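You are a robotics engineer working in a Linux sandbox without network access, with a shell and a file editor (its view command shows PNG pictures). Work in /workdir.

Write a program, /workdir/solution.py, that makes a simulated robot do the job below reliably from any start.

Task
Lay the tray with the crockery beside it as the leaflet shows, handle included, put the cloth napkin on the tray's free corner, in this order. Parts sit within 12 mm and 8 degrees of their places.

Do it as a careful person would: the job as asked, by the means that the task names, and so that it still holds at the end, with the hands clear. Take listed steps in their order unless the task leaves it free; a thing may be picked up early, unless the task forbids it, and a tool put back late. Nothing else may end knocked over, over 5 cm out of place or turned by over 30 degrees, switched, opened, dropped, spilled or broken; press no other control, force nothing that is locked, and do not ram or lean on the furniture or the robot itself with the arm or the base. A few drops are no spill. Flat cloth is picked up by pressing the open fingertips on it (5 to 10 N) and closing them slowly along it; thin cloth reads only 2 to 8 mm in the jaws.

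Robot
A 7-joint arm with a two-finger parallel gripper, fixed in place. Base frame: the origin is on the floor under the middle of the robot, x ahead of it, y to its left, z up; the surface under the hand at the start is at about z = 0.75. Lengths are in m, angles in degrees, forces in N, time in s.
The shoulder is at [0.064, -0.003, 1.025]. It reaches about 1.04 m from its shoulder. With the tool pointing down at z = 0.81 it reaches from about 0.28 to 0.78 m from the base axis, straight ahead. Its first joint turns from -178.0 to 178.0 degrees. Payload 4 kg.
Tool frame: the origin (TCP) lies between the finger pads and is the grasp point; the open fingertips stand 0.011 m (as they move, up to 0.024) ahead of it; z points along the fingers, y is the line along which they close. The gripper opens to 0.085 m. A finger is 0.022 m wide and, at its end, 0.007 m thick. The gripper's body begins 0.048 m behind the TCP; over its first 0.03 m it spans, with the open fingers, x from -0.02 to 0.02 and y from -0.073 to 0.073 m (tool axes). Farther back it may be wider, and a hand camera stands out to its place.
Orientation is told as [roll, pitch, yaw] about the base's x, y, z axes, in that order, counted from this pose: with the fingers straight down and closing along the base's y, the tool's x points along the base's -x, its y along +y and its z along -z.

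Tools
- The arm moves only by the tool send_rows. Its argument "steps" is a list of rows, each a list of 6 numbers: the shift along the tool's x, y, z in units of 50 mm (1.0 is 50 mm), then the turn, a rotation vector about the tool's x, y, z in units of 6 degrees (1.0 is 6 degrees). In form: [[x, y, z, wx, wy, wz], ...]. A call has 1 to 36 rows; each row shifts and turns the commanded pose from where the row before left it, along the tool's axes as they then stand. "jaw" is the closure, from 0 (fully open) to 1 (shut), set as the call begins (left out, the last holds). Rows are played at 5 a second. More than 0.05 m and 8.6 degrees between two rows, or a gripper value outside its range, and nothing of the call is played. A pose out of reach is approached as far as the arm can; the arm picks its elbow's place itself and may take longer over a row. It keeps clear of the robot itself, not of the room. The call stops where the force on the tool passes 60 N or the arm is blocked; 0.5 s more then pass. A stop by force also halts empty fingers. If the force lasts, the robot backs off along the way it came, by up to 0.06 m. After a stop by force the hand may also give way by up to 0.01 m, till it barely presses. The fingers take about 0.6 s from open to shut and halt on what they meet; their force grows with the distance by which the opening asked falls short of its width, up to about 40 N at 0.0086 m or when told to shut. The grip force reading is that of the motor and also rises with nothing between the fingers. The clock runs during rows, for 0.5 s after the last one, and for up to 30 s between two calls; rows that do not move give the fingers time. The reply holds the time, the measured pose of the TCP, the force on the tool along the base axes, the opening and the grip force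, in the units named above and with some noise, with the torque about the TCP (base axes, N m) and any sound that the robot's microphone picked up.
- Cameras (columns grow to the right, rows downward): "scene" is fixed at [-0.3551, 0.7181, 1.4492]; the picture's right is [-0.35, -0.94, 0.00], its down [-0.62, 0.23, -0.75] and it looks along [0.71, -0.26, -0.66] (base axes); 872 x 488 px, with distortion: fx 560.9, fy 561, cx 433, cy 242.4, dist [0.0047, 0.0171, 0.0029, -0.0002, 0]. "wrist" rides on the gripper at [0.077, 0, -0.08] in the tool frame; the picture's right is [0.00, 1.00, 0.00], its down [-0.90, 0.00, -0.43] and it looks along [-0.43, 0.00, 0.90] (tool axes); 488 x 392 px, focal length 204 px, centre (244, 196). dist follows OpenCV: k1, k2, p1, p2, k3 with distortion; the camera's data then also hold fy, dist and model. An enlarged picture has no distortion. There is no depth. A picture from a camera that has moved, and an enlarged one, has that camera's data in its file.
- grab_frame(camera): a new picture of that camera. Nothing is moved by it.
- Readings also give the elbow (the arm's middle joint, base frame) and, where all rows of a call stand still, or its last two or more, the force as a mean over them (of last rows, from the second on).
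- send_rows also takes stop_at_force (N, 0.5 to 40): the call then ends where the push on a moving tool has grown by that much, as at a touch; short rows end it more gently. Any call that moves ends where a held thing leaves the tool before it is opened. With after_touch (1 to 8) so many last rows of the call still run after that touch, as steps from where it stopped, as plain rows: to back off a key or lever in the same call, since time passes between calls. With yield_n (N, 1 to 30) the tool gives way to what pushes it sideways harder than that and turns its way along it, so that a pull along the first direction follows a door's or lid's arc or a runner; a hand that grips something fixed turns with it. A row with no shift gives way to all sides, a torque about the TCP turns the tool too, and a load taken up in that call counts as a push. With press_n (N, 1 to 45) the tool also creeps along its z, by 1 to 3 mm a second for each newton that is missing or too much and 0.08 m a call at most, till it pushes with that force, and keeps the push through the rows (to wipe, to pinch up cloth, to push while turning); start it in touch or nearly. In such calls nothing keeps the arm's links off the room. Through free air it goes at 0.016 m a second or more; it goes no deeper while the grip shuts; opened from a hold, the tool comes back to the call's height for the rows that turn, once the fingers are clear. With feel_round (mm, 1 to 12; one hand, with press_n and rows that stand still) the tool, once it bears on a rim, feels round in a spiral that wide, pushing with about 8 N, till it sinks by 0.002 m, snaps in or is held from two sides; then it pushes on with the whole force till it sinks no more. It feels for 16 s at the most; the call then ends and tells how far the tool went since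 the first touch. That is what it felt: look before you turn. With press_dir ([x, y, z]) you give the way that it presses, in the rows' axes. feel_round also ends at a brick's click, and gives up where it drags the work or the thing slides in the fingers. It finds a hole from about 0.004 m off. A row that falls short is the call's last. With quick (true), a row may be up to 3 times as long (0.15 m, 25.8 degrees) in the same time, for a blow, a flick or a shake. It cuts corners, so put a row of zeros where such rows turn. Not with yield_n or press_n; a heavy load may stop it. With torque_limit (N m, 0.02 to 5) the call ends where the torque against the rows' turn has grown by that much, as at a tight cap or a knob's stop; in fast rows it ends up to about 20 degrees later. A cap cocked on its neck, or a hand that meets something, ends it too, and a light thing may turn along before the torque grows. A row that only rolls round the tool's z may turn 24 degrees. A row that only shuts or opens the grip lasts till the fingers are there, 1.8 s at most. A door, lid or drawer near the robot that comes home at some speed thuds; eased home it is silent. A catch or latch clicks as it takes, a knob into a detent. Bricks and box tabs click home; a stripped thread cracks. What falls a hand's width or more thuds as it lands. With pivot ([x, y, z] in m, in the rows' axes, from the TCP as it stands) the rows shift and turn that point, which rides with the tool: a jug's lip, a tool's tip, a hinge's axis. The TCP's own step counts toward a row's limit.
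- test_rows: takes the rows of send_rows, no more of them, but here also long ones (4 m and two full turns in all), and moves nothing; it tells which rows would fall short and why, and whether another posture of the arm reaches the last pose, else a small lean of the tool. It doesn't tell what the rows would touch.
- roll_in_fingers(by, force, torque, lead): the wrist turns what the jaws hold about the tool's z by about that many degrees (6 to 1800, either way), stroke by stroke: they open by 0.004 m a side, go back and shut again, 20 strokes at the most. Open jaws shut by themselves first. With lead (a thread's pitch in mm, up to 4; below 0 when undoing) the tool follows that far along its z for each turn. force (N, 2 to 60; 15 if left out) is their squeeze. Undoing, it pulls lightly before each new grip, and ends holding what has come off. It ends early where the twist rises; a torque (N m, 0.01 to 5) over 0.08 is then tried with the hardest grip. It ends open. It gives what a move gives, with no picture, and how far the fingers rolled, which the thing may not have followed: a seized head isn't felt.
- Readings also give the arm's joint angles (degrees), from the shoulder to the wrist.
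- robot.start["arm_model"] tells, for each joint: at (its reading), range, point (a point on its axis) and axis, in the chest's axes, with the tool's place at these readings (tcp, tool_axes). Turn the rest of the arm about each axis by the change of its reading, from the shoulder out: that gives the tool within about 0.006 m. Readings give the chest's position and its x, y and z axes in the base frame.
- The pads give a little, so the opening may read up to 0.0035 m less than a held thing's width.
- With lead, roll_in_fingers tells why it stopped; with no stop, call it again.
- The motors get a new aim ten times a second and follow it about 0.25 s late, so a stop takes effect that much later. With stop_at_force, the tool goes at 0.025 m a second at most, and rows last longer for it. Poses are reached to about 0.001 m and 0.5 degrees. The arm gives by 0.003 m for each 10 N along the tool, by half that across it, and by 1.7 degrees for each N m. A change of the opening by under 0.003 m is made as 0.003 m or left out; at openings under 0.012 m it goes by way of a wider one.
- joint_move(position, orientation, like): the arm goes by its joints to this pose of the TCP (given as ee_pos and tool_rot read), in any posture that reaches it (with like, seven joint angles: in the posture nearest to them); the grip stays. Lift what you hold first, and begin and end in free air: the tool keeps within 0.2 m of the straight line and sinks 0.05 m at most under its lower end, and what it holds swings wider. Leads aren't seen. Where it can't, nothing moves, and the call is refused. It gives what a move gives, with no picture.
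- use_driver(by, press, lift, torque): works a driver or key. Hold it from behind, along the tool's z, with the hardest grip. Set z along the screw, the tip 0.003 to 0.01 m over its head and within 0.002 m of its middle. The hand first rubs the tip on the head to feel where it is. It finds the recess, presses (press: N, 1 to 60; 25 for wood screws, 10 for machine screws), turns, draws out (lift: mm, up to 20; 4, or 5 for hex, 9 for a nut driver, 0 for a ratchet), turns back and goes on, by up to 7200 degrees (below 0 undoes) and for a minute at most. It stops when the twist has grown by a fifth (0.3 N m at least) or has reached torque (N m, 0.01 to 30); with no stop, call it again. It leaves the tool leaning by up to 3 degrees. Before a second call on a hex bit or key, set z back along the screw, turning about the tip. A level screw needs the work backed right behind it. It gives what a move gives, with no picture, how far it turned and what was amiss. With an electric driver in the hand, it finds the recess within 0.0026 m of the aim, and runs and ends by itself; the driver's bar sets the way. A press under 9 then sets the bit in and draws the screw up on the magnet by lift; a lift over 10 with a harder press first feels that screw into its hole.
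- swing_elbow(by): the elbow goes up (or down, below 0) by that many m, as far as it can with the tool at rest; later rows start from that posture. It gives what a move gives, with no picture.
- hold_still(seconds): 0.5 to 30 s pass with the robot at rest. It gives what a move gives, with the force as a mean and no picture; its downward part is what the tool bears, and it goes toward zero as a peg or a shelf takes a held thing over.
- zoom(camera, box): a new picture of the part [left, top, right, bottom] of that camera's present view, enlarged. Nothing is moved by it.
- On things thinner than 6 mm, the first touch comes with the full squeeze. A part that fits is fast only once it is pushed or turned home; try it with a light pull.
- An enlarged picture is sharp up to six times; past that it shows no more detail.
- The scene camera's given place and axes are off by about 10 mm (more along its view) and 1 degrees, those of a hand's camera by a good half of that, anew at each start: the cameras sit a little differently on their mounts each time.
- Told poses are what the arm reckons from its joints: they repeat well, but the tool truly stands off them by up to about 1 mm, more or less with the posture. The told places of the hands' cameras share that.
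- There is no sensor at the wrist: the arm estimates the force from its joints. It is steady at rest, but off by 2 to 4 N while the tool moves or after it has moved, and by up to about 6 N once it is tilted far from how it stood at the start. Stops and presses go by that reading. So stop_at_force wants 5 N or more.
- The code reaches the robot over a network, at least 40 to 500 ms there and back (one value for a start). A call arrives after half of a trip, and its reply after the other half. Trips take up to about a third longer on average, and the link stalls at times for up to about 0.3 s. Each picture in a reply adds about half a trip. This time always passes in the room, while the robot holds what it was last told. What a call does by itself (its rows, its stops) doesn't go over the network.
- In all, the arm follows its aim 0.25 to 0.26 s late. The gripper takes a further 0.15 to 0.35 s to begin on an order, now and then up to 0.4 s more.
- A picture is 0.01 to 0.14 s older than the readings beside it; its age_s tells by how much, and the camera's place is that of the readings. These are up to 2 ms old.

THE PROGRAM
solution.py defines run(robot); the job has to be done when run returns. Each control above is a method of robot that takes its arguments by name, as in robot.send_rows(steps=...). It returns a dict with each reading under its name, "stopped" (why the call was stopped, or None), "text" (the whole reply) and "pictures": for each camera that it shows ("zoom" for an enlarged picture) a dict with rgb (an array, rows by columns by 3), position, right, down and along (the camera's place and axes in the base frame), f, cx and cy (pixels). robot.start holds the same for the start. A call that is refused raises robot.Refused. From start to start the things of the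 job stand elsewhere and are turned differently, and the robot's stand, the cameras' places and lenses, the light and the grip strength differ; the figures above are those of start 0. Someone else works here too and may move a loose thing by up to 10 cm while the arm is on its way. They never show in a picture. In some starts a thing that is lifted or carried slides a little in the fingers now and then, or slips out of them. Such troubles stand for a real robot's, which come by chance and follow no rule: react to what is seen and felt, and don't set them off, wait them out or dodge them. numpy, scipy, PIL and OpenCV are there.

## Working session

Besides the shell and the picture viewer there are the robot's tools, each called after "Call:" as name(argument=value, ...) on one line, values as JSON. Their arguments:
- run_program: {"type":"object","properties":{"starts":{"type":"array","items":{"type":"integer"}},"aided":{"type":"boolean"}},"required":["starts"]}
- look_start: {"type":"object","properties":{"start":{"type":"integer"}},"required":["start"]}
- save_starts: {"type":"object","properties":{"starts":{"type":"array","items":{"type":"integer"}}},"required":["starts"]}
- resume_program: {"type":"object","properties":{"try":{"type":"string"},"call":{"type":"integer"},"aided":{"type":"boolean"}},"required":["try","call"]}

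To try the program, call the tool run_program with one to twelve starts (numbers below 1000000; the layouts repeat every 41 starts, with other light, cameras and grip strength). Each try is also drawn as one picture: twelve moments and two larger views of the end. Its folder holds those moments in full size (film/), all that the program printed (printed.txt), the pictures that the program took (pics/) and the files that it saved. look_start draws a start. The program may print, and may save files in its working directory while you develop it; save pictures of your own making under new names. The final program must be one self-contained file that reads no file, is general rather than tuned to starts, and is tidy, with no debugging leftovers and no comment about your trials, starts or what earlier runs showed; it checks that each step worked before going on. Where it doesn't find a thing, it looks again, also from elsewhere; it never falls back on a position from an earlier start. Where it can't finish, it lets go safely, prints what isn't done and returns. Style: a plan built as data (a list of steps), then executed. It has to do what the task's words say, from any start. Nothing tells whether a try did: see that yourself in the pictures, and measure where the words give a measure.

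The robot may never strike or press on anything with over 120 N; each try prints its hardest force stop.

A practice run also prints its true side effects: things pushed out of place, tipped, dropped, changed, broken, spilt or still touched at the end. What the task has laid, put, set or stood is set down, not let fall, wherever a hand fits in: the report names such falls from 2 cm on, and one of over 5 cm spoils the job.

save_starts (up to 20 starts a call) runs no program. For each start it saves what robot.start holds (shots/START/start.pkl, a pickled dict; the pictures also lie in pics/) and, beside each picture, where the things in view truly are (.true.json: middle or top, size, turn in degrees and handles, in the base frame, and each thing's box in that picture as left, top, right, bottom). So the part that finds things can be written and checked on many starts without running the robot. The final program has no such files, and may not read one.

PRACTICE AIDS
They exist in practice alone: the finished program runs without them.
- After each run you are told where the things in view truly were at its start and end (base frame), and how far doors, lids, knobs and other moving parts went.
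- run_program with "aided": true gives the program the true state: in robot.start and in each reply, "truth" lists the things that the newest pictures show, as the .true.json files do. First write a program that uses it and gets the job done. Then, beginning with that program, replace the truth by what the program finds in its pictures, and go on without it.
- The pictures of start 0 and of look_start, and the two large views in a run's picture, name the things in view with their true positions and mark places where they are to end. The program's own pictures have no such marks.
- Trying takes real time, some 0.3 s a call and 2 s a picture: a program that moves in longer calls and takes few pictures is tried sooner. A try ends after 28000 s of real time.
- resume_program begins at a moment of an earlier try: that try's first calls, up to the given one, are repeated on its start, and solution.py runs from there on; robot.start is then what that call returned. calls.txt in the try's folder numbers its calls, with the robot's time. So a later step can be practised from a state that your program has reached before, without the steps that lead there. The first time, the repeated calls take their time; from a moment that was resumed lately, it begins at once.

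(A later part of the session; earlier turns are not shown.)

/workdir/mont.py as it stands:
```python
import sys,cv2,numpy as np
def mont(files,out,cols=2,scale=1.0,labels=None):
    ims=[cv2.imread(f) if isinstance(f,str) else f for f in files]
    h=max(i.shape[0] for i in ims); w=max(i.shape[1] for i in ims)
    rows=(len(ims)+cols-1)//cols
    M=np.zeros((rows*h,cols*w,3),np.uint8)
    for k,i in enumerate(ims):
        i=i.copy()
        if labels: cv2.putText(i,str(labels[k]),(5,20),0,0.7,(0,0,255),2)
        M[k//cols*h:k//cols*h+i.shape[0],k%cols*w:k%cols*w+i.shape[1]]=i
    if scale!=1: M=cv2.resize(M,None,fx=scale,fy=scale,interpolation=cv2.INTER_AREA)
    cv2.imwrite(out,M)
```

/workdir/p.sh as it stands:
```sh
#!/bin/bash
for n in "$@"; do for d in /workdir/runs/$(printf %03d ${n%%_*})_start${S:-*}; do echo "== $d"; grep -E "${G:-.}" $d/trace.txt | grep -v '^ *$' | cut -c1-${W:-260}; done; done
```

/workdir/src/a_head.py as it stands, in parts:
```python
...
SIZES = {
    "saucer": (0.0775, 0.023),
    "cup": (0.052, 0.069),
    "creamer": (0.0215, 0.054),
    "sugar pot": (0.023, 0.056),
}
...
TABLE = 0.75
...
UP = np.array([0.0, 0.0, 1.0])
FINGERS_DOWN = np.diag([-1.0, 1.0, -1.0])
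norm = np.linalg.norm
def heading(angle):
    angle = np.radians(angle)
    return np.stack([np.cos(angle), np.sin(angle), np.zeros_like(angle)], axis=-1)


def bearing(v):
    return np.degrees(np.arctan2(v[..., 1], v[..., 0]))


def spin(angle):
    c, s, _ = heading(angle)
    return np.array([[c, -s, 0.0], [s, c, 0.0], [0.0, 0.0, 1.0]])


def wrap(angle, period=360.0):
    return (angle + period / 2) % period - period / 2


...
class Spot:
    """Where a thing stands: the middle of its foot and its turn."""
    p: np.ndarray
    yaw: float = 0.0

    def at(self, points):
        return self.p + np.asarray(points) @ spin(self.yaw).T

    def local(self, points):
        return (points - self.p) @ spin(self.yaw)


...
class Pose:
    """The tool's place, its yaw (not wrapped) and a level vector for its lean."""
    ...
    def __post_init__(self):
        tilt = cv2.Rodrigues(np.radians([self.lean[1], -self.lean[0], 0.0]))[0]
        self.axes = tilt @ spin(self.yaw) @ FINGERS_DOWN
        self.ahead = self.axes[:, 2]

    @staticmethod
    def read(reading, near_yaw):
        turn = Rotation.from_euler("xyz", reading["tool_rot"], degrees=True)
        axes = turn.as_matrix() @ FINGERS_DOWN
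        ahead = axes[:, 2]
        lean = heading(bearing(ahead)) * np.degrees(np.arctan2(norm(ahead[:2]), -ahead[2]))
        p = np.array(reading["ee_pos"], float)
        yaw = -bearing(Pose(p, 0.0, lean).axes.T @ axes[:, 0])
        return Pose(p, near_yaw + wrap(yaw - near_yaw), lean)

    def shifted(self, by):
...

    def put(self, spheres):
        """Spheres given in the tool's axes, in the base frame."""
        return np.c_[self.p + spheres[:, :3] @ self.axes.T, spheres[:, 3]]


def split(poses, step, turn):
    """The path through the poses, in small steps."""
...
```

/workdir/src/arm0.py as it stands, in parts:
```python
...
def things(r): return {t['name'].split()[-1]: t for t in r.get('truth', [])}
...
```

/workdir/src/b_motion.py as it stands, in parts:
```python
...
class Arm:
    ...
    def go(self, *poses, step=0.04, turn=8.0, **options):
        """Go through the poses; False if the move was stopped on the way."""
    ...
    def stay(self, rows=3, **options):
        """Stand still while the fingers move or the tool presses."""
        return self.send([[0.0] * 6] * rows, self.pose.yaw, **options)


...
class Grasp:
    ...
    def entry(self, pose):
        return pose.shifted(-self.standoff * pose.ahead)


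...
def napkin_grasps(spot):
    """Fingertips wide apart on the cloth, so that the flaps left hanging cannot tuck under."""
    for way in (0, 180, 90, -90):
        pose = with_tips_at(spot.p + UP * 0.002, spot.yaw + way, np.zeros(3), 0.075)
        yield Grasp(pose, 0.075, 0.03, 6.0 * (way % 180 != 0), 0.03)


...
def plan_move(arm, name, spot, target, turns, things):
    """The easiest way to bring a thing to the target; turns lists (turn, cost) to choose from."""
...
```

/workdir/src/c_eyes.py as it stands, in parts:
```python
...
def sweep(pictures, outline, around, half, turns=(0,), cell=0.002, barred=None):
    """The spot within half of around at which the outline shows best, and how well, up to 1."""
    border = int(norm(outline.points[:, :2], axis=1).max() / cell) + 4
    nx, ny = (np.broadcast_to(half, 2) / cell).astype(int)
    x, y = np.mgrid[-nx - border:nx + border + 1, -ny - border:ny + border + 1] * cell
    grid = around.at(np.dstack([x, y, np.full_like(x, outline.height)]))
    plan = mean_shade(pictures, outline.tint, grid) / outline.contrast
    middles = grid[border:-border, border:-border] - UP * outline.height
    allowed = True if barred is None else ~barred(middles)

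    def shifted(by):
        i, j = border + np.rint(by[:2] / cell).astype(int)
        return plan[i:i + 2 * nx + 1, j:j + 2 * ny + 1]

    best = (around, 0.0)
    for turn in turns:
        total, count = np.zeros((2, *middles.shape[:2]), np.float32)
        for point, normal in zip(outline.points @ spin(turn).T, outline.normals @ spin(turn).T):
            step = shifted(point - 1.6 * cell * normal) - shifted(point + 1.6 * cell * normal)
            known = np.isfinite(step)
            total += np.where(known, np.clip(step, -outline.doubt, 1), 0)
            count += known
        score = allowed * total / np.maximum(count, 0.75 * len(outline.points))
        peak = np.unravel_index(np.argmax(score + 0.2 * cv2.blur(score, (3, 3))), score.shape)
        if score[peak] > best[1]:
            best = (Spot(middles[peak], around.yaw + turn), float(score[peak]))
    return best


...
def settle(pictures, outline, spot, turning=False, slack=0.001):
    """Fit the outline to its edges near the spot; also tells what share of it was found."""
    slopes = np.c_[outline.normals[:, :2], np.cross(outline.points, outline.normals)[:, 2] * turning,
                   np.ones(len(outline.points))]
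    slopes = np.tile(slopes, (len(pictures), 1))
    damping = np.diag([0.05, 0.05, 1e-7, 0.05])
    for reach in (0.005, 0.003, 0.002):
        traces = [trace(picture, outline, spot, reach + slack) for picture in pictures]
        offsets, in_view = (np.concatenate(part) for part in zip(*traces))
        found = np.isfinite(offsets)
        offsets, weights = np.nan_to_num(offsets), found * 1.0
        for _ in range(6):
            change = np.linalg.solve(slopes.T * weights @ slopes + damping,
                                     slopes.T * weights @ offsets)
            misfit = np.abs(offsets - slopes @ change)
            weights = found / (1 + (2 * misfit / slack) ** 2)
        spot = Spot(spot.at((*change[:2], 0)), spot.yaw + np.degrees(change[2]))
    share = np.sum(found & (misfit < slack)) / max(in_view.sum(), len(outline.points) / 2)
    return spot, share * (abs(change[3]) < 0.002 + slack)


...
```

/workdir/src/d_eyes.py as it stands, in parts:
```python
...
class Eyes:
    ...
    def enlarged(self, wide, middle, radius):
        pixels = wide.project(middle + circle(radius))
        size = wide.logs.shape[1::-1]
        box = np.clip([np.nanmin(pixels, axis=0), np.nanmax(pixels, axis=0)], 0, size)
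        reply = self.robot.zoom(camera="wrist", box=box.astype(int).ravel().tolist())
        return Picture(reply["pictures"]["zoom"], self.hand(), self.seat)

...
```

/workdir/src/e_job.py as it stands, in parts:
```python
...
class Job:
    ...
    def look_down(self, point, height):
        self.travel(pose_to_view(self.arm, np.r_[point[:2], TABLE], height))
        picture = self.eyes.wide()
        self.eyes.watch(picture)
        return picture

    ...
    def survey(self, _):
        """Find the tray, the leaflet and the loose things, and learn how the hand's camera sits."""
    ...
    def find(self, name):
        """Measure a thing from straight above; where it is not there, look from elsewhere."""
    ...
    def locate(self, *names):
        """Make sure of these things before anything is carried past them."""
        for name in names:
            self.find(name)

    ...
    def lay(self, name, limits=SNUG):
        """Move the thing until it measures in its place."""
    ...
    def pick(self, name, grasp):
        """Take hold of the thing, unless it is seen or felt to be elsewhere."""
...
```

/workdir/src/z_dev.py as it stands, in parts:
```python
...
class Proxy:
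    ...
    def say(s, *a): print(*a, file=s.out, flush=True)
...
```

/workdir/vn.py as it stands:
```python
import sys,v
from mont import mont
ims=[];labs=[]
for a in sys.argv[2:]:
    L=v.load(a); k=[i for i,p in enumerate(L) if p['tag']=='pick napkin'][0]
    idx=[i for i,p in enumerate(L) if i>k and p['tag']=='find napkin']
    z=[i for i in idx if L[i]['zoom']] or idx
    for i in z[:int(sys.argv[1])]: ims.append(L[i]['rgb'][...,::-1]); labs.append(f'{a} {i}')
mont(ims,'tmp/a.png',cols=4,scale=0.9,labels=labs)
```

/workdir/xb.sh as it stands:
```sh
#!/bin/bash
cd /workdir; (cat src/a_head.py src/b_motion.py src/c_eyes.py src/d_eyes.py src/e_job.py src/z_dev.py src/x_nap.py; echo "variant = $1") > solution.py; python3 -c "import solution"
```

```bash
cd /workdir && S=14 W=210 G="napkin" ./p.sh 20 | tail -62; S=22 W=210 G="napkin" ./p.sh 20 | tail -50
```

```text
134 carry napkin t=219 n=5 [0.4723, 0.3226, 0.8211] F [0.6, 2.3, -0.2] w 0.0036 g 36.5 q [50, 43, 21, 88, -18, 52, -69]  
     true napkin [0.474, 0.324, 0.76] -> [0.472, 0.322, 0.799] yaw None -> None tilt None @ carry napkin
135 carry napkin t=222 n=10 [0.5928, 0.4012, 0.824] F [0.5, 0.4, -0.9] w 0.0036 g 36.8 q [44, 61, 20, 47, -19, 73, -72]  
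     true napkin [0.472, 0.322, 0.799] -> [0.593, 0.401, 0.802] yaw None -> None tilt None @ carry napkin
136 set_down napkin t=225 n=14 [0.5944, 0.4024, 0.7871] F [0.1, 2.2, 1.5] w 0.0036 g 36.6 q [44, 63, 20, 49, -19, 69, -71] STOP stopped in row 12: the force on the tool changed by as much  
     true napkin [0.593, 0.401, 0.802] -> [0.593, 0.401, 0.768] yaw None -> None tilt None @ set_down napkin
137 let_go napkin t=226 n=3 [0.5942, 0.4023, 0.7849] F [-0.8, 2.1, 0.5] w 0.0196 g 0.1 q [44, 64, 20, 49, -19, 69, -71]  
     true napkin [0.593, 0.401, 0.768] -> [0.59, 0.398, 0.767] yaw None -> None tilt None @ let_go napkin
138 let_go napkin t=228 n=3 [0.5944, 0.4022, 0.7792] F [-0.6, 2.4, 3.3] w 0.0408 g 0.5 q [44, 64, 20, 49, -19, 68, -71]  
     true napkin [0.59, 0.398, 0.767] -> [0.586, 0.394, 0.764] yaw None -> None tilt None @ let_go napkin
139 let_go napkin t=230 n=3 [0.594, 0.402, 0.7771] F [-1.0, 2.2, 2.5] w 0.0548 g 0.5 q [44, 64, 20, 49, -19, 68, -71]  
     true napkin [0.586, 0.394, 0.764] -> [0.584, 0.392, 0.763] yaw None -> None tilt None @ let_go napkin
140 let_go napkin t=232 n=3 [0.5936, 0.402, 0.7738] F [-0.9, 0.9, 1.6] w 0.0701 g 0.5 q [44, 64, 20, 49, -19, 68, -71]  
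     true napkin [0.584, 0.392, 0.763] -> [0.581, 0.389, 0.762] yaw None -> None tilt None @ let_go napkin
141 let_go napkin t=233 n=3 [0.5939, 0.4022, 0.7703] F [1.1, 1.4, 3.0] w 0.078 g 0.2 q [44, 65, 20, 49, -19, 68, -71]  
     true napkin [0.581, 0.389, 0.762] -> [0.579, 0.387, 0.761] yaw None -> None tilt None @ let_go napkin
142 let_go napkin t=235 n=4 [0.594, 0.4017, 0.8002] F [0.0, 2.0, 1.7] w 0.078 g 0.1 q [44, 63, 20, 48, -19, 71, -72]  
CARRY ('napkin', np.True_, 'turn 2', 'lift 0.058')
143 find napkin t=236 n=3 [0.5944, 0.4021, 0.8898] F [-0.2, 2.2, 0.2] w 0.078 g 0.0 q [43, 58, 20, 41, -17, 82, -73]  
144 find napkin t=240 n=12 [0.5418, 0.3628, 0.91] F [0.4, 2.4, -0.4] w 0.0852 g 0.0 q [37, 40, 2, 74, -1, 57, 2]  
FIND napkin [0.5791, 0.3852, 0.754] -42.6 err 1.8 mm 2.8 deg off 22.2 mm 0.0 deg tray [0.5562, 0.4827, 0.75] -44.1 err 0.3 mm -0.1 deg
148 pick napkin t=244 n=12 [0.5793, 0.3846, 0.8903] F [0.5, 1.7, 0.6] w 0.0751 g 0.1 q [44, 55, 21, 49, -17, 79, -70]  
149 pick napkin t=246 n=5 [0.5787, 0.3854, 0.8002] F [-0.7, 2.0, 1.3] w 0.0751 g 0.0 q [44, 59, 20, 56, -19, 66, -69]  
STILL_THERE ('napkin', np.True_)
151 pick napkin t=248 n=7 [0.5797, 0.3858, 0.7717] F [0.6, 1.2, 2.9] w 0.0756 g 0.3 q [44, 61, 19, 57, -19, 63, -68] STOP stopped in row 7: the force on the tool changed by as much a 
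152 pick napkin t=250 n=3 [0.5796, 0.3855, 0.7708] F [0.4, 1.8, 7.0] w 0.0756 g 1.6 q [44, 61, 19, 57, -19, 63, -68]  
153 pick napkin t=251 n=2 [0.5813, 0.3871, 0.775] F [1.0, 2.6, 9.4] w 0.0595 g 2.5 q [44, 61, 19, 57, -19, 62, -68]  
     true napkin [0.58, 0.387, 0.762] -> [0.581, 0.389, 0.764] yaw None -> None tilt None @ pick napkin
154 pick napkin t=253 n=2 [0.5814, 0.3869, 0.778] F [1.0, 3.6, 8.1] w 0.0451 g 1.9 q [44, 60, 19, 58, -19, 62, -68]  
     true napkin [0.581, 0.389, 0.764] -> [0.583, 0.391, 0.766] yaw None -> None tilt None @ pick napkin
155 pick napkin t=255 n=2 [0.5813, 0.3872, 0.7797] F [0.6, 2.7, 8.8] w 0.0295 g 1.8 q [44, 60, 19, 57, -19, 63, -68]  
     true napkin [0.583, 0.391, 0.766] -> [0.583, 0.392, 0.77] yaw None -> None tilt None @ pick napkin
156 pick napkin t=256 n=2 [0.5812, 0.387, 0.7806] F [0.2, 3.1, 7.2] w 0.0139 g 0.9 q [44, 60, 19, 57, -19, 63, -68]  
     true napkin [0.583, 0.392, 0.77] -> [0.58, 0.389, 0.774] yaw None -> None tilt None @ pick napkin
157 pick napkin t=262 n=2 [0.5807, 0.3861, 0.7807] F [-0.9, 2.0, 7.2] w 0.0053 g 5.7 q [44, 61, 19, 57, -19, 64, -68]  
     true napkin [0.58, 0.389, 0.774] -> [0.578, 0.386, 0.774] yaw None -> None tilt None @ pick napkin
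PICK ('napkin', True, 'lean', [0.0, 0.0, 0.0], 'cost 3.6')
158 carry napkin t=264 n=5 [0.5773, 0.3841, 0.8206] F [-0.2, 1.1, 2.5] w 0.0053 g 4.2 q [44, 58, 20, 55, -18, 69, -69]  
     true napkin [0.578, 0.386, 0.774] -> [0.575, 0.385, 0.813] yaw None -> None tilt None @ carry napkin
159 carry napkin t=265 n=2 [0.5942, 0.4028, 0.8253] F [0.4, 3.2, 1.9] w 0.0053 g 4.9 q [44, 61, 20, 46, -18, 73, -72]  
     true napkin [0.575, 0.385, 0.813] -> [0.592, 0.403, 0.818] yaw None -> None tilt None @ carry napkin
160 set_down napkin t=269 n=14 [0.5937, 0.4017, 0.7816] F [0.3, 2.3, 3.7] w 0.0053 g 5.0 q [44, 64, 20, 49, -19, 68, -71] STOP stopped in row 14: the force on the tool changed by as much  
     true napkin [0.592, 0.403, 0.818] -> [0.591, 0.401, 0.775] yaw None -> None tilt None @ set_down napkin
161 let_go napkin t=270 n=3 [0.5935, 0.4012, 0.7811] F [0.3, 2.5, 2.8] w 0.0199 g 0.1 q [44, 64, 20, 49, -19, 68, -71]  
162 let_go napkin t=272 n=3 [0.5935, 0.401, 0.7792] F [-0.3, 2.2, 2.7] w 0.04 g 0.3 q [43, 64, 19, 49, -19, 69, -71]  
     true napkin [0.593, 0.402, 0.775] -> [0.595, 0.403, 0.772] yaw None -> None tilt None @ let_go napkin
163 let_go napkin t=274 n=3 [0.5936, 0.401, 0.7754] F [-1.1, 1.2, 4.6] w 0.0552 g 0.4 q [43, 64, 19, 49, -19, 68, -71]  
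     true napkin [0.595, 0.403, 0.772] -> [0.597, 0.404, 0.77] yaw None -> None tilt None @ let_go napkin
164 let_go napkin t=276 n=3 [0.5937, 0.401, 0.7711] F [0.2, 2.4, 1.5] w 0.0703 g 0.0 q [43, 64, 19, 49, -19, 67, -71]  
165 let_go napkin t=277 n=3 [0.5934, 0.401, 0.7684] F [0.7, 1.5, 1.2] w 0.0785 g 0.0 q [43, 65, 19, 50, -19, 67, -71]  
166 let_go napkin t=279 n=4 [0.5933, 0.401, 0.7984] F [-1.3, 2.1, 1.0] w 0.0785 g 0.1 q [43, 62, 19, 48, -18, 70, -72]  
CARRY ('napkin', np.True_, 'turn -1', 'lift 0.054')
167 find napkin t=280 n=4 [0.5939, 0.4006, 0.8896] F [1.2, 2.4, 0.7] w 0.0785 g 0.0 q [43, 58, 20, 41, -17, 82, -73]  
168 find napkin t=284 n=12 [0.5405, 0.3637, 0.9107] F [-0.9, 2.1, 0.2] w 0.0852 g 0.0 q [37, 40, 1, 73, -1, 58, 1]  
FIND napkin [0.5801, 0.4165, 0.754] -38.5 err 21.1 mm -2.5 deg off 19.8 mm 0.0 deg tray [0.5562, 0.4827, 0.75] -44.1 err 0.3 mm -0.1 deg
172 pick napkin t=288 n=12 [0.5801, 0.4159, 0.8894] F [0.2, 0.3, 2.8] w 0.0751 g 0.1 q [44, 58, 18, 41, -15, 81, -70]  
173 pick napkin t=290 n=5 [0.5804, 0.4171, 0.8011] F [0.0, 1.4, 1.5] w 0.0751 g 0.0 q [45, 62, 19, 48, -17, 71, -68]  
STILL_THERE ('napkin', np.False_)
PICK ('napkin', False, 'lean', [0.0, 0.0, 0.0], 'cost 0.7')
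175 find napkin t=291 n=3 [0.5806, 0.4168, 0.89] F [0.4, 1.9, 1.3] w 0.0751 g 0.1 q [44, 58, 19, 41, -16, 82, -69]  
176 find napkin t=295 n=12 [0.5293, 0.3753, 0.91] F [1.0, 2.4, 1.3] w 0.0852 g 0.0 q [39, 39, 1, 74, -1, 57, 1]  
FIND napkin [0.597, 0.4037, 0.754] -36.4 err 0.3 mm -0.4 deg off 3.8 mm 0.0 deg tray [0.5562, 0.4827, 0.75] -44.1 err 0.3 mm -0.1 deg
141 pick napkin t=226 n=2 [0.5627, 0.0438, 0.7761] F [-0.4, -0.1, 8.2] w 0.0296 g 1.2 q [13, 45, 13, 94, -14, 42, -84]  
142 pick napkin t=228 n=2 [0.5629, 0.0439, 0.7768] F [-1.2, 0.6, 6.7] w 0.0136 g 1.3 q [13, 45, 13, 94, -14, 42, -84]  
143 pick napkin t=234 n=2 [0.5642, 0.0435, 0.7767] F [1.1, -0.9, 7.1] w 0.0051 g 6.2 q [13, 45, 13, 94, -14, 41, -84]  
PICK ('napkin', True, 'lean', [0.0, 0.0, 0.0], 'cost 0.0')
144 carry napkin t=235 n=5 [0.5602, 0.0441, 0.8215] F [-0.8, 1.3, -0.2] w 0.0037 g 40.9 q [14, 40, 15, 93, -13, 48, -85]  
     true napkin [0.564, 0.043, 0.76] -> [0.56, 0.044, 0.799] yaw None -> None tilt None @ carry napkin
145 carry napkin t=238 n=10 [0.7029, 0.0142, 0.8231] F [1.3, 0.1, 1.7] w 0.0037 g 40.9 q [7, 57, 15, 55, -13, 68, -82]  
     true napkin [0.56, 0.044, 0.799] -> [0.703, 0.014, 0.801] yaw None -> None tilt None @ carry napkin
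146 set_down napkin t=242 n=14 [0.7035, 0.0138, 0.7827] F [-0.9, -0.8, 3.4] w 0.0037 g 40.8 q [7, 60, 15, 57, -14, 63, -82] STOP stopped in row 14: the force on the tool changed by as much  
     true napkin [0.703, 0.014, 0.801] -> [0.702, 0.014, 0.766] yaw None -> None tilt None @ set_down napkin
147 let_go napkin t=243 n=3 [0.7027, 0.0147, 0.7807] F [-1.3, 1.0, 3.0] w 0.0197 g 0.1 q [7, 60, 15, 58, -14, 63, -82]  
     true napkin [0.702, 0.014, 0.766] -> [0.699, 0.015, 0.765] yaw None -> None tilt None @ let_go napkin
148 let_go napkin t=245 n=3 [0.7031, 0.0149, 0.7786] F [-1.1, -0.7, 4.6] w 0.0408 g 0.6 q [7, 60, 14, 58, -14, 62, -82]  
149 let_go napkin t=247 n=3 [0.7028, 0.0145, 0.7762] F [-0.2, -0.3, 5.3] w 0.0558 g 0.1 q [7, 60, 15, 58, -14, 63, -82]  
     true napkin [0.698, 0.016, 0.763] -> [0.697, 0.015, 0.76] yaw None -> None tilt None @ let_go napkin
150 let_go napkin t=249 n=3 [0.7029, 0.0144, 0.7736] F [1.0, -0.6, 0.3] w 0.0707 g 0.0 q [7, 60, 15, 58, -14, 62, -82]  
151 let_go napkin t=251 n=3 [0.7034, 0.0144, 0.7702] F [-0.3, 0.7, 3.1] w 0.0789 g 0.4 q [7, 61, 15, 57, -14, 62, -82]  
152 let_go napkin t=252 n=3 [0.702, 0.0145, 0.798] F [0.2, -0.8, -1.7] w 0.0789 g 0.0 q [7, 58, 15, 57, -14, 65, -82]  
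CARRY ('napkin', np.True_, 'turn 2', 'lift 0.058')
153 find napkin t=253 n=4 [0.7027, 0.0141, 0.8905] F [-1.0, 0.1, -1.2] w 0.0789 g 0.1 q [7, 53, 16, 51, -13, 76, -83]  
154 find napkin t=257 n=14 [0.6373, 0.0118, 0.9098] F [0.1, 0.5, -0.6] w 0.0853 g 0.1 q [-2, 37, -5, 79, 4, 55, -2]  
FIND napkin [0.6925, 0.0161, 0.754] -84.5 err 1.5 mm 2.3 deg off 10.1 mm 0.0 deg tray [0.7334, 0.0975, 0.75] -89.3 err 1.7 mm -0.3 deg
158 pick napkin t=261 n=12 [0.6922, 0.0162, 0.8893] F [0.6, -0.1, 0.6] w 0.0751 g 0.0 q [7, 51, 16, 54, -13, 74, -78]  
159 pick napkin t=263 n=5 [0.6924, 0.0162, 0.8007] F [0.6, 0.1, 0.8] w 0.0751 g 0.1 q [7, 57, 15, 60, -14, 63, -77]  
STILL_THERE ('napkin', np.True_)
161 pick napkin t=266 n=7 [0.6931, 0.0164, 0.7717] F [0.6, -0.7, 1.2] w 0.0755 g 0.1 q [8, 59, 15, 61, -14, 60, -77] STOP stopped in row 7: the force on the tool changed by as much a 
162 pick napkin t=267 n=3 [0.6936, 0.0162, 0.771] F [0.1, -0.3, 7.4] w 0.0762 g 2.9 q [7, 59, 15, 61, -14, 60, -77]  
163 pick napkin t=269 n=2 [0.6944, 0.016, 0.7756] F [-1.5, 0.1, 8.5] w 0.0581 g 2.9 q [7, 59, 15, 60, -14, 61, -77]  
     true napkin [0.695, 0.016, 0.757] -> [0.697, 0.016, 0.761] yaw None -> None tilt None @ pick napkin
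164 pick napkin t=270 n=2 [0.6938, 0.0163, 0.7781] F [-0.7, -0.4, 7.7] w 0.0449 g 1.5 q [8, 59, 15, 61, -14, 61, -77]  
165 pick napkin t=272 n=2 [0.6937, 0.0164, 0.7803] F [-0.3, -0.8, 7.0] w 0.0286 g 0.6 q [8, 58, 15, 61, -14, 61, -77]  
166 pick napkin t=274 n=2 [0.6938, 0.0163, 0.781] F [0.3, -0.8, 7.0] w 0.0136 g 1.6 q [8, 58, 15, 61, -14, 61, -77]  
167 pick napkin t=280 n=2 [0.6949, 0.0159, 0.7813] F [-0.9, -1.1, 8.0] w 0.0048 g 7.1 q [7, 58, 15, 61, -14, 61, -77]  
PICK ('napkin', True, 'lean', [0.0, 0.0, 0.0], 'cost 0.0')
168 carry napkin t=282 n=5 [0.6905, 0.0165, 0.8191] F [0.1, 0.2, 0.4] w 0.0044 g 5.5 q [8, 56, 15, 59, -14, 66, -78]  
     true napkin [0.695, 0.015, 0.765] -> [0.69, 0.015, 0.797] yaw None -> None tilt None @ carry napkin
169 carry napkin t=283 n=2 [0.7026, 0.0142, 0.8246] F [0.7, 0.9, -0.8] w 0.0044 g 5.9 q [8, 57, 16, 56, -15, 68, -82]  
     true napkin [0.69, 0.015, 0.797] -> [0.703, 0.013, 0.803] yaw None -> None tilt None @ carry napkin
170 set_down napkin t=286 n=14 [0.7036, 0.0146, 0.7821] F [0.9, 0.5, 3.6] w 0.0044 g 5.9 q [7, 60, 16, 58, -15, 63, -81] STOP stopped in row 14: the force on the tool changed by as much  
     true napkin [0.703, 0.013, 0.803] -> [0.704, 0.013, 0.766] yaw None -> None tilt None @ set_down napkin
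171 let_go napkin t=288 n=3 [0.7029, 0.014, 0.7818] F [0.4, 1.4, 2.9] w 0.0204 g 0.0 q [7, 60, 16, 58, -15, 63, -81]  
172 let_go napkin t=290 n=3 [0.7036, 0.0144, 0.7795] F [-0.5, -0.6, 4.3] w 0.0408 g 0.7 q [7, 60, 16, 57, -15, 63, -81]  
173 let_go napkin t=292 n=3 [0.7034, 0.014, 0.7773] F [-0.2, -1.6, 4.3] w 0.0547 g 0.9 q [7, 60, 16, 57, -15, 63, -81]  
174 let_go napkin t=293 n=3 [0.7025, 0.0143, 0.7737] F [0.9, -0.8, 3.1] w 0.07 g 0.5 q [7, 60, 16, 58, -16, 63, -81]  
175 let_go napkin t=295 n=3 [0.7025, 0.0139, 0.7719] F [-0.4, -1.1, 3.3] w 0.0779 g 0.3 q [7, 60, 16, 58, -16, 62, -81]  
176 let_go napkin t=296 n=3 [0.7029, 0.0139, 0.8022] F [-0.5, -0.8, 0.3] w 0.0779 g 0.1 q [7, 58, 16, 57, -15, 66, -81]  
CARRY ('napkin', np.True_, 'turn -5', 'lift 0.054')
177 find napkin t=298 n=3 [0.7021, 0.0139, 0.8901] F [-0.4, 0.3, -1.4] w 0.0779 g 0.2 q [7, 53, 17, 51, -14, 76, -83]  
178 find napkin t=301 n=14 [0.6367, 0.0125, 0.9093] F [0.9, 1.7, -1.3] w 0.0853 g 0.1 q [-1, 37, -4, 79, 3, 54, -1]  
FIND napkin [0.6966, 0.0131, 0.754] -86.8 err 3.5 mm 0.6 deg off 5.9 mm 0.0 deg tray [0.7334, 0.0975, 0.75] -89.3 err 1.7 mm -0.3 deg
```

```bash
cd /workdir && python3 vn.py 2 20:9 20:14 20:22 20:28 20:40 && ls runs/020_start14 runs/020_start14/film | head -40; cat shots/0/pics/*scene.true.json | head -c 3000
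```

```text
runs/020_start14:
calls.txt
film
film.png
log.pkl
pics
printed.txt
solution.py
trace.txt

runs/020_start14/film:
00_0s.png
01_18s.png
02_36s.png
03_61s.png
04_78s.png
05_98s.png
06_121s.png
07_146s.png
08_173s.png
09_217s.png
10_262s.png
11_309s.png
{"time_s": 0.0, "things": [{"name": "saucer", "centre": [0.508, 0.349, 0.761], "size": [0.155, 0.155, 0.023], "yaw": 141.0, "tilt": 0, "foot_top_z": [0.75, 0.773], "box": [414, 172, 490, 218]}, {"name": "coffee cup", "centre": [0.166, 0.761, 0.784], "size": [0.133, 0.104, 0.069], "yaw": -50.0, "tilt": 0, "foot_top_z": [0.75, 0.819], "box": [223, 340, 308, 422]}, {"name": "steel creamer", "centre": [0.07, 0.696, 0.777], "size": [0.043, 0.043, 0.054], "yaw": -31.0, "tilt": 0, "foot_top_z": [0.75, 0.804], "box": [318, 402, 353, 451]}, {"name": "small sugar pot", "centre": [0.385, 0.28, 0.778], "size": [0.046, 0.046, 0.056], "yaw": -24.0, "tilt": 0, "foot_top_z": [0.75, 0.806], "box": [497, 207, 521, 236]}, {"name": "cloth napkin", "centre": [0.296, 0.428, 0.752], "corners": [[0.373, 0.425, 0.753], [0.298, 0.507, 0.755], [0.218, 0.436, 0.751], [0.297, 0.351, 0.761]], "top_z": 0.761, "own_corners": [[0.218, 0.436, 0.751], [0.224, 0.422, 0.753], [0.226, 0.428, 0.753], [0.224, 0.431, 0.755]], "lies_open": 0.28, "box": [414, 250, 495, 311]}, {"name": "tray's free corner", "top": [0.414, 0.508, 0.754], "size": [0.114, 0.12], "yaw": -44.0}, {"name": "wooden tray", "centre": [0.379, 0.589, 0.757], "size": [0.306, 0.222, 0.015], "yaw": -44.0, "tilt": 0, "foot_top_z": [0.75, 0.765], "box": [258, 206, 439, 343]}]}
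```

View /workdir/tmp/a.png

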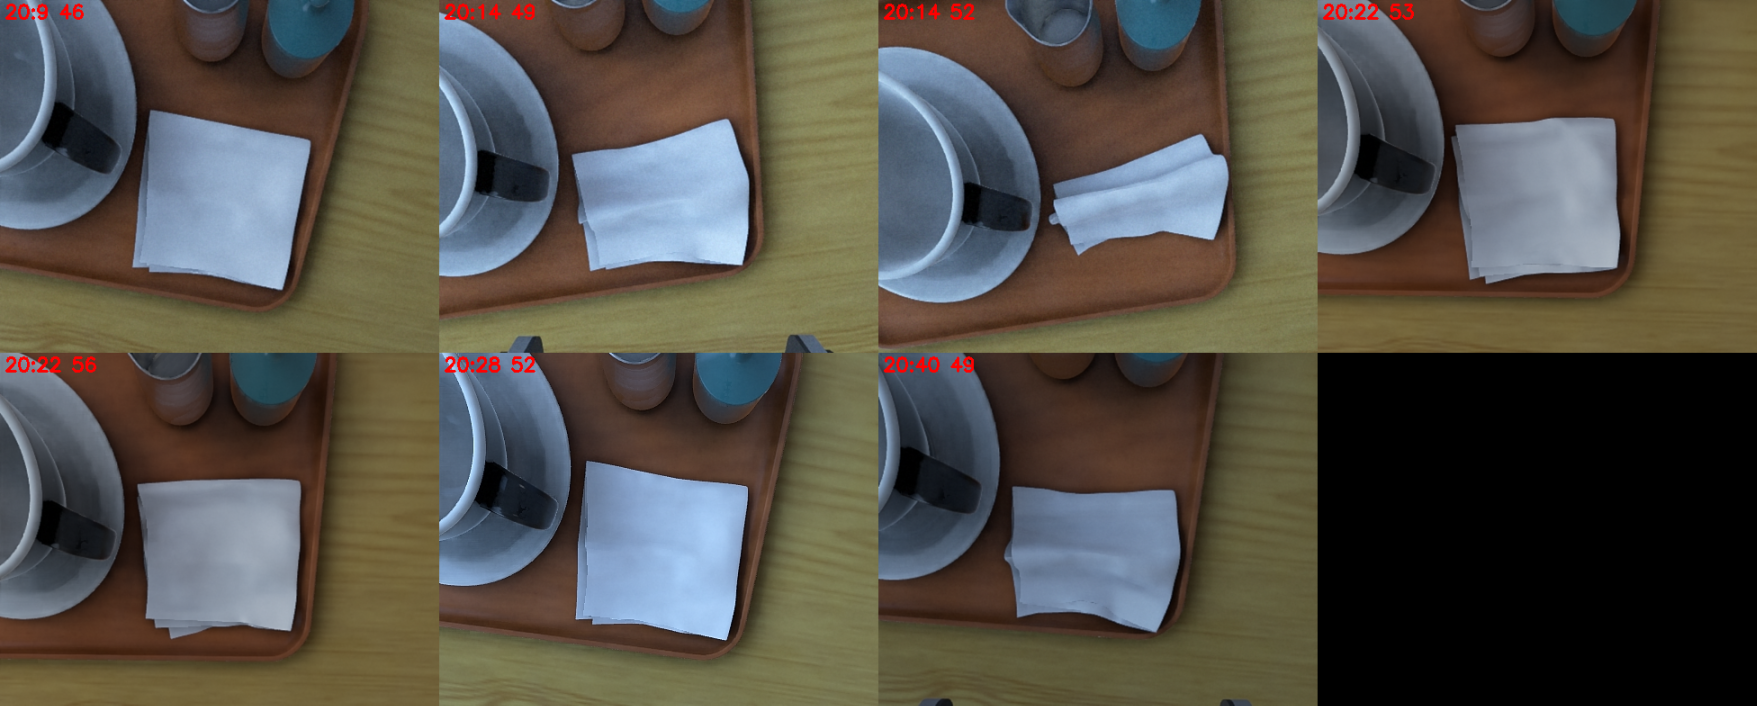

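```bash
cd /workdir && mkdir -p bak && cp -r src bak/src_020 && python3 - <<'E'
import re
def sub(f, a, b):
    s = open(f).read(); assert s.count(a) == 1, (f, a, s.count(a)); open(f, 'w').write(s.replace(a, b))
H='src/a_head.py'
sub(H, '''def wrap(angle, period=360.0):''', '''def tilt(lean):
    """The turn that raises the side to which a level vector points, by its length in degrees."""
    return cv2.Rodrigues(np.radians([lean[1], -lean[0], 0.0]))[0]


def wrap(angle, period=360.0):''')
sub(H, '''    """Where a thing stands: the middle of its foot and its turn."""
    p: np.ndarray
    yaw: float = 0.0

    def at(self, points):
        return self.p + np.asarray(points) @ spin(self.yaw).T

    def local(self, points):
        return (points - self.p) @ spin(self.yaw)
''', '''    """Where a thing stands: the middle of its foot, its turn and a level vector for its lean."""
    p: np.ndarray
    yaw: float = 0.0
    lean: np.ndarray = field(default_factory=lambda: np.zeros(3))

    def __post_init__(self):
        self.axes = tilt(self.lean) @ spin(self.yaw)

    def at(self, points):
        return self.p + np.asarray(points) @ self.axes.T

    def local(self, points):
        return (points - self.p) @ self.axes
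''')
sub(H, '''        tilt = cv2.Rodrigues(np.radians([self.lean[1], -self.lean[0], 0.0]))[0]
        self.axes = tilt @ spin(self.yaw) @ FINGERS_DOWN
        self.ahead = self.axes[:, 2]

    @staticmethod
    def read(reading, near_yaw):
        turn = Rotation.from_euler("xyz", reading["tool_rot"], degrees=True)
        axes = turn.as_matrix() @ FINGERS_DOWN
        ahead = axes[:, 2]
        lean = heading(bearing(ahead)) * np.degrees(np.arctan2(norm(ahead[:2]), -ahead[2]))
        p = np.array(reading["ee_pos"], float)
        yaw = -bearing(Pose(p, 0.0, lean).axes.T @ axes[:, 0])
        return Pose(p, near_yaw + wrap(yaw - near_yaw), lean)
''', '''        self.axes = tilt(self.lean) @ spin(self.yaw) @ FINGERS_DOWN
        self.ahead = self.axes[:, 2]

    @staticmethod
    def with_axes(p, axes, near_yaw):
        ahead = axes[:, 2]
        lean = heading(bearing(ahead)) * np.degrees(np.arctan2(norm(ahead[:2]), -ahead[2]))
        yaw = -bearing(Pose(p, 0.0, lean).axes.T @ axes[:, 0])
        return Pose(p, near_yaw + wrap(yaw - near_yaw), lean)

    @staticmethod
    def read(reading, near_yaw):
        turn = Rotation.from_euler("xyz", reading["tool_rot"], degrees=True).as_matrix()
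        return Pose.with_axes(np.array(reading["ee_pos"], float), turn @ FINGERS_DOWN, near_yaw)
''')
sub(H, '''    def put(self, spheres):''', '''    def tipped(self, foot, lean):
        """This pose, after the thing it holds was tipped about its foot."""
        return Pose.with_axes(foot + tilt(lean) @ (self.p - foot), tilt(lean) @ self.axes, self.yaw)

    def put(self, spheres):''')
C='src/c_eyes.py'
sub(C, '''    middles = grid[border:-border, border:-border] - UP * outline.height''', '''    middles = grid[border:-border, border:-border] - around.axes[:, 2] * outline.height''')
sub(C, '''best = (Spot(middles[peak], around.yaw + turn), float(score[peak]))''', '''best = (Spot(middles[peak], around.yaw + turn, around.lean), float(score[peak]))''')
sub(C, '''spot = Spot(spot.at((*change[:2], 0)), spot.yaw + np.degrees(change[2]))''', '''spot = Spot(spot.at((*change[:2], 0)), spot.yaw + np.degrees(change[2]), spot.lean)''')
sub('src/b_motion.py', '6.0 * (way % 180 != 0), 0.03)', '6.0 * (way % 180 != 0), 0.055)')
E
cat > src/x_drop.py <<'E'

def _drops(robot):
    job = Job(robot); arm, eyes = job.arm, job.eyes
    job.survey('table'); job.locate('sugar pot', 'creamer', 'cup')
    tray = job.things['tray']
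    rng = np.random.default_rng(int(abs(robot.start['ee_pos'][0]) * 1e4 + abs(robot.start['ee_pos'][1]) * 1e5))
    for name, where in DROPS(rng):
        try:
            if where is None:
                job.lay(name); continue
            spot = job.find(name)
            target = tray.at(where)
            move = plan_move(arm, name, spot, target, [(t, abs(t) / 45) for t in range(-135, 136, 15)], job.things)
            if not job.pick(name, move.grasp): continue
            arm.go(move.route[0], step=0.01); arm.go(*move.route[1:], step=0.016, turn=5)
            robot.tag = 'drop ' + name
            arm.stay(4, opening=move.grasp.opening + 0.015); arm.go(move.grasp.entry(arm.pose), step=0.01)
            job.things[name] = Spot(np.r_[target[:2], TABLE])
            height = 0.31 if name in ("saucer", "cup") else 0.25
            robot.tag = 'top ' + name
            job.look_down(target, height)
            p = np.array(robot.T[name.split()[-1]]['centre']); job.things[name] = Spot(np.r_[p[:2], TABLE])
            radius, h = SIZES[name]
            w = job.look_down(p, height); eyes.enlarged(w, np.r_[p[:2], TABLE + h], radius * 1.25 + 0.022)
            robot.tag = 'side ' + name
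            for k in (90, 180, 270):
                w = job.look_down(p + heading(bearing(p) + k) * 0.06, height); eyes.enlarged(w, np.r_[p[:2], TABLE + h], radius * 1.25 + 0.022)
            robot.say('DROPPED', name, np.round(where, 3), tray.local(p).round(3), robot.T[name.split()[-1]])
            print('DROPPED', name, np.round(where, 3), tray.local(p).round(3), robot.T[name.split()[-1]]['tilt'], robot.n)
        except Unfinished as e: print(name, e)
_run = _drops
def rims(rng):
    u = rng.uniform
    return [('saucer', (0.149 + u(-0.045, 0.045), u(-0.01, 0.03), 0.016)), ('cup', (-0.149 + u(-0.03, 0.03), u(-0.04, 0.0), 0.016)),
            ('creamer', (-0.05, -0.107 + u(-0.018, 0.018), 0.016)), ('sugar pot', (0.03, -0.107 + u(-0.018, 0.018), 0.016))]
def slopes(rng):
    u = rng.uniform
    return [('saucer', None), ('cup', (*(heading(u(120, 270))[:2] * u(0.015, 0.06) + (-0.0575, 0)), 0.026)),
            ('creamer', (0.05, -0.107 + u(-0.018, 0.018), 0.016)), ('sugar pot', (0.149 + u(-0.018, 0.018), 0.0, 0.016))]
E
cat > xd.sh <<'E'
#!/bin/bash
cd /workdir; (cat src/a_head.py src/b_motion.py src/c_eyes.py src/d_eyes.py src/e_job.py src/z_dev.py src/x_drop.py; echo "$1") > solution.py; python3 -c "import solution"
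E
chmod +x xd.sh; ./xd.sh "DROPS = rims"
```

```text
(no output)
```

Call:
run_program(starts=[0,2,4,5,6,7], aided=true)

```text
start 0: the program ran to its end; ended at 151 s after 127 calls; force stops 0; side effects: none; picture: runs/021_start0/film.png
truly, at the start (base frame, m): saucer middle [0.508, 0.349, 0.761], turned 141.0 degrees; coffee cup middle [0.166, 0.761, 0.784], turned -50.0 degrees; steel creamer middle [0.07, 0.696, 0.777], turned -31.0 degrees; small sugar pot middle [0.385, 0.28, 0.778], turned -24.0 degrees; cloth napkin middle [0.296, 0.428, 0.752], its own corners [[0.218, 0.436, 0.751], [0.224, 0.422, 0.753], [0.226, 0.428, 0.753], [0.224, 0.431, 0.755]], 28% lying open; tray's free corner top [0.414, 0.508, 0.754], turned -44.0 degrees; wooden tray middle [0.379, 0.589, 0.757], turned -44.0 degrees
truly, at the end (base frame, m): saucer middle [0.521, 0.483, 0.77], turned 140.0 degrees; coffee cup middle [0.292, 0.643, 0.788], turned -60.0 degrees; steel creamer middle [0.282, 0.562, 0.786], turned -36.0 degrees; small sugar pot middle [0.34, 0.504, 0.787], turned -26.0 degrees; cloth napkin middle [0.296, 0.428, 0.752], its own corners [[0.218, 0.436, 0.751], [0.224, 0.422, 0.753], [0.226, 0.428, 0.753], [0.224, 0.431, 0.755]], 28% lying open; tray's free corner top [0.414, 0.508, 0.754], turned -44.0 degrees; wooden tray middle [0.378, 0.589, 0.757], turned -44.0 degrees; leaflet middle [0.52, 0.783, 0.883], turned -48.0 degrees
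DROPPED saucer [0.162 0.029 0.016] [0.174 0.022 0.02 ] 16 44
DROPPED cup [-0.125 -0.02   0.016] [-0.102 -0.022  0.038] 0 71
DROPPED creamer [-0.05  -0.094  0.016] [-0.053 -0.087  0.036] 23 99
DROPPED sugar pot [ 0.03  -0.104  0.016] [ 0.029 -0.088  0.037] 31 127

start 2: the program ran to its end; ended at 156 s after 127 calls; force stops 0; side effects: none; picture: runs/021_start2/film.png
truly, at the start (base frame, m): saucer middle [0.582, 0.343, 0.761], turned 133.0 degrees; coffee cup middle [0.188, 0.741, 0.784], turned 27.0 degrees; steel creamer middle [0.077, 0.67, 0.777], turned -60.0 degrees; small sugar pot middle [0.432, 0.266, 0.778], turned -37.0 degrees; cloth napkin middle [0.332, 0.393, 0.752], its own corners [[0.253, 0.401, 0.751], [0.26, 0.387, 0.753], [0.262, 0.392, 0.753], [0.259, 0.396, 0.755]], 28% lying open; tray's free corner top [0.45, 0.472, 0.754], turned -44.0 degrees; wooden tray middle [0.414, 0.554, 0.757], turned -44.0 degrees
truly, at the end (base frame, m): saucer middle [0.553, 0.447, 0.771], turned 129.0 degrees; coffee cup middle [0.329, 0.624, 0.791], turned 18.0 degrees; steel creamer middle [0.347, 0.555, 0.775], turned -42.0 degrees; small sugar pot middle [0.377, 0.473, 0.786], turned -39.0 degrees; cloth napkin middle [0.332, 0.393, 0.752], its own corners [[0.253, 0.401, 0.751], [0.26, 0.387, 0.753], [0.262, 0.392, 0.753], [0.259, 0.396, 0.755]], 28% lying open; tray's free corner top [0.45, 0.472, 0.754], turned -44.0 degrees; wooden tray middle [0.414, 0.554, 0.757], turned -44.0 degrees; leaflet middle [0.634, 0.723, 0.883], turned -44.0 degrees
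DROPPED saucer [0.162 0.029 0.016] [0.171 0.021 0.021] 17 44
DROPPED cup [-0.125 -0.02   0.016] [-0.113 -0.009  0.041] 13 71
DROPPED creamer [-0.05  -0.094  0.016] [-0.051 -0.046  0.025] 92 99
DROPPED sugar pot [ 0.03  -0.104  0.016] [ 0.027 -0.082  0.036] 43 127

start 4: the program ran to its end; ended at 159 s after 131 calls; force stops 0; side effects: none; picture: runs/021_start4/film.png
truly, at the start (base frame, m): saucer middle [0.616, 0.283, 0.761], turned -39.0 degrees; coffee cup middle [0.305, 0.685, 0.784], turned -29.0 degrees; steel creamer middle [0.115, 0.576, 0.777], turned -47.0 degrees; small sugar pot middle [0.534, 0.173, 0.778], turned -28.0 degrees; cloth napkin middle [0.402, 0.322, 0.752], its own corners [[0.324, 0.33, 0.751], [0.331, 0.316, 0.753], [0.332, 0.322, 0.753], [0.33, 0.325, 0.755]], 28% lying open; tray's free corner top [0.52, 0.402, 0.754], turned -44.0 degrees
truly, at the end (base frame, m): saucer middle [0.615, 0.382, 0.773], turned -29.0 degrees; coffee cup middle [0.39, 0.532, 0.79], turned -37.0 degrees; steel creamer middle [0.443, 0.442, 0.775], turned 143.0 degrees; small sugar pot middle [0.414, 0.364, 0.78], turned -32.0 degrees; cloth napkin middle [0.403, 0.322, 0.752], its own corners [[0.324, 0.33, 0.751], [0.331, 0.316, 0.753], [0.332, 0.322, 0.753], [0.33, 0.326, 0.755]], 28% lying open; tray's free corner top [0.52, 0.402, 0.754], turned -44.0 degrees; wooden tray middle [0.485, 0.483, 0.757], turned -44.0 degrees; leaflet middle [0.678, 0.62, 0.883], turned -46.0 degrees
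DROPPED saucer [0.155 0.023 0.016] [0.164 0.02  0.023] 21 48
DROPPED cup [-0.126 -0.03   0.016] [-0.103 -0.03   0.04 ] 13 75
DROPPED creamer [-0.05  -0.104  0.016] [-0.002 -0.057  0.025] 92 103
DROPPED sugar pot [ 0.03  -0.122  0.016] [ 0.032 -0.133  0.03 ] 1 131

start 5: the program ran to its end; ended at 96 s after 68 calls; force stops 0; side effects: none; picture: runs/021_start5/film.png
truly, at the start (base frame, m): saucer middle [0.656, 0.21, 0.761], turned 138.0 degrees; coffee cup middle [0.316, 0.595, 0.784], turned -128.0 degrees; steel creamer middle [0.181, 0.54, 0.777], turned -30.0 degrees; small sugar pot middle [0.557, 0.13, 0.778], turned -28.0 degrees; cloth napkin middle [0.438, 0.287, 0.752], its own corners [[0.359, 0.295, 0.751], [0.366, 0.281, 0.753], [0.367, 0.286, 0.753], [0.365, 0.29, 0.755]], 28% lying open; tray's free corner top [0.556, 0.366, 0.754], turned -44.0 degrees; wooden tray middle [0.52, 0.448, 0.757], turned -44.0 degrees
truly, at the end (base frame, m): saucer middle [0.656, 0.21, 0.761], turned 138.0 degrees; coffee cup middle [0.256, 0.589, 0.784], turned -129.0 degrees; steel creamer middle [0.181, 0.54, 0.777], turned -30.0 degrees; small sugar pot middle [0.427, 0.293, 0.774], turned -20.0 degrees; cloth napkin middle [0.435, 0.282, 0.752], its own corners [[0.357, 0.291, 0.751], [0.363, 0.276, 0.753], [0.365, 0.281, 0.753], [0.362, 0.28, 0.755]], 28% lying open; tray's free corner top [0.556, 0.366, 0.754], turned -44.0 degrees; wooden tray middle [0.52, 0.448, 0.757], turned -44.0 degrees
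DROPPED sugar pot [ 0.03  -0.12   0.016] [ 0.038 -0.176  0.024] 87 68

start 6: the program ran to its end; ended at 156 s after 127 calls; force stops 0; side effects: none; picture: runs/021_start6/film.png
truly, at the start (base frame, m): saucer middle [0.612, 0.29, 0.761], turned -45.0 degrees; coffee cup middle [0.303, 0.654, 0.784], turned 73.0 degrees; steel creamer middle [0.138, 0.564, 0.777], turned -32.0 degrees; small sugar pot middle [0.477, 0.174, 0.778], turned -52.0 degrees; cloth napkin middle [0.403, 0.322, 0.752], its own corners [[0.324, 0.33, 0.751], [0.331, 0.316, 0.753], [0.332, 0.322, 0.753], [0.33, 0.325, 0.755]], 28% lying open; tray's free corner top [0.52, 0.401, 0.754], turned -44.0 degrees; wooden tray middle [0.485, 0.483, 0.757], turned -44.0 degrees
truly, at the end (base frame, m): saucer middle [0.613, 0.373, 0.772], turned -47.0 degrees; coffee cup middle [0.383, 0.55, 0.788], turned 76.0 degrees; steel creamer middle [0.323, 0.388, 0.771], turned -44.0 degrees; small sugar pot middle [0.445, 0.399, 0.787], turned -53.0 degrees; cloth napkin middle [0.403, 0.322, 0.752], its own corners [[0.324, 0.33, 0.751], [0.331, 0.316, 0.753], [0.332, 0.322, 0.753], [0.33, 0.325, 0.755]], 28% lying open; tray's free corner top [0.52, 0.402, 0.754], turned -44.0 degrees; wooden tray middle [0.485, 0.483, 0.757], turned -44.0 degrees; leaflet middle [0.643, 0.713, 0.883], turned -46.0 degrees
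DROPPED saucer [0.158 0.019 0.016] [0.167 0.011 0.022] 19 44
DROPPED cup [-0.127 -0.034  0.016] [-0.121 -0.024  0.038] 0 71
DROPPED creamer [-0.05  -0.125  0.016] [-0.05  -0.181  0.021] 92 99
DROPPED sugar pot [ 0.03  -0.105  0.016] [ 0.029 -0.087  0.037] 29 127

start 7: the program ran to its end; ended at 205 s after 127 calls; force stops 0; side effects: none; picture: runs/021_start7/film.png
truly, at the start (base frame, m): saucer middle [0.613, 0.336, 0.761], turned -54.0 degrees; coffee cup middle [0.301, 0.767, 0.784], turned 58.0 degrees; steel creamer middle [0.167, 0.647, 0.777], turned -48.0 degrees; small sugar pot middle [0.525, 0.243, 0.778], turned -49.0 degrees; cloth napkin middle [0.402, 0.393, 0.752], its own corners [[0.324, 0.401, 0.751], [0.331, 0.387, 0.753], [0.332, 0.392, 0.753], [0.33, 0.396, 0.755]], 28% lying open; tray's free corner top [0.52, 0.472, 0.754], turned -44.0 degrees
truly, at the end (base frame, m): saucer middle [0.621, 0.434, 0.769], turned -56.0 degrees; coffee cup middle [0.393, 0.644, 0.795], turned 50.0 degrees; steel creamer middle [0.388, 0.525, 0.786], turned -45.0 degrees; small sugar pot middle [0.393, 0.414, 0.774], turned -45.0 degrees; cloth napkin middle [0.402, 0.393, 0.752], its own corners [[0.324, 0.401, 0.751], [0.331, 0.387, 0.753], [0.332, 0.392, 0.753], [0.33, 0.397, 0.755]], 27% lying open; tray's free corner top [0.52, 0.472, 0.754], turned -44.0 degrees; wooden tray middle [0.485, 0.554, 0.757], turned -44.0 degrees
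DROPPED saucer [0.168 0.019 0.016] [0.18  0.01  0.019] 14 44
DROPPED cup [-0.136 -0.009  0.016] [-0.13   0.002  0.045] 17 71
DROPPED creamer [-0.05  -0.097  0.016] [-0.051 -0.087  0.036] 23 99
DROPPED sugar pot [ 0.03  -0.109  0.016] [ 0.03  -0.163  0.024] 87 127
```

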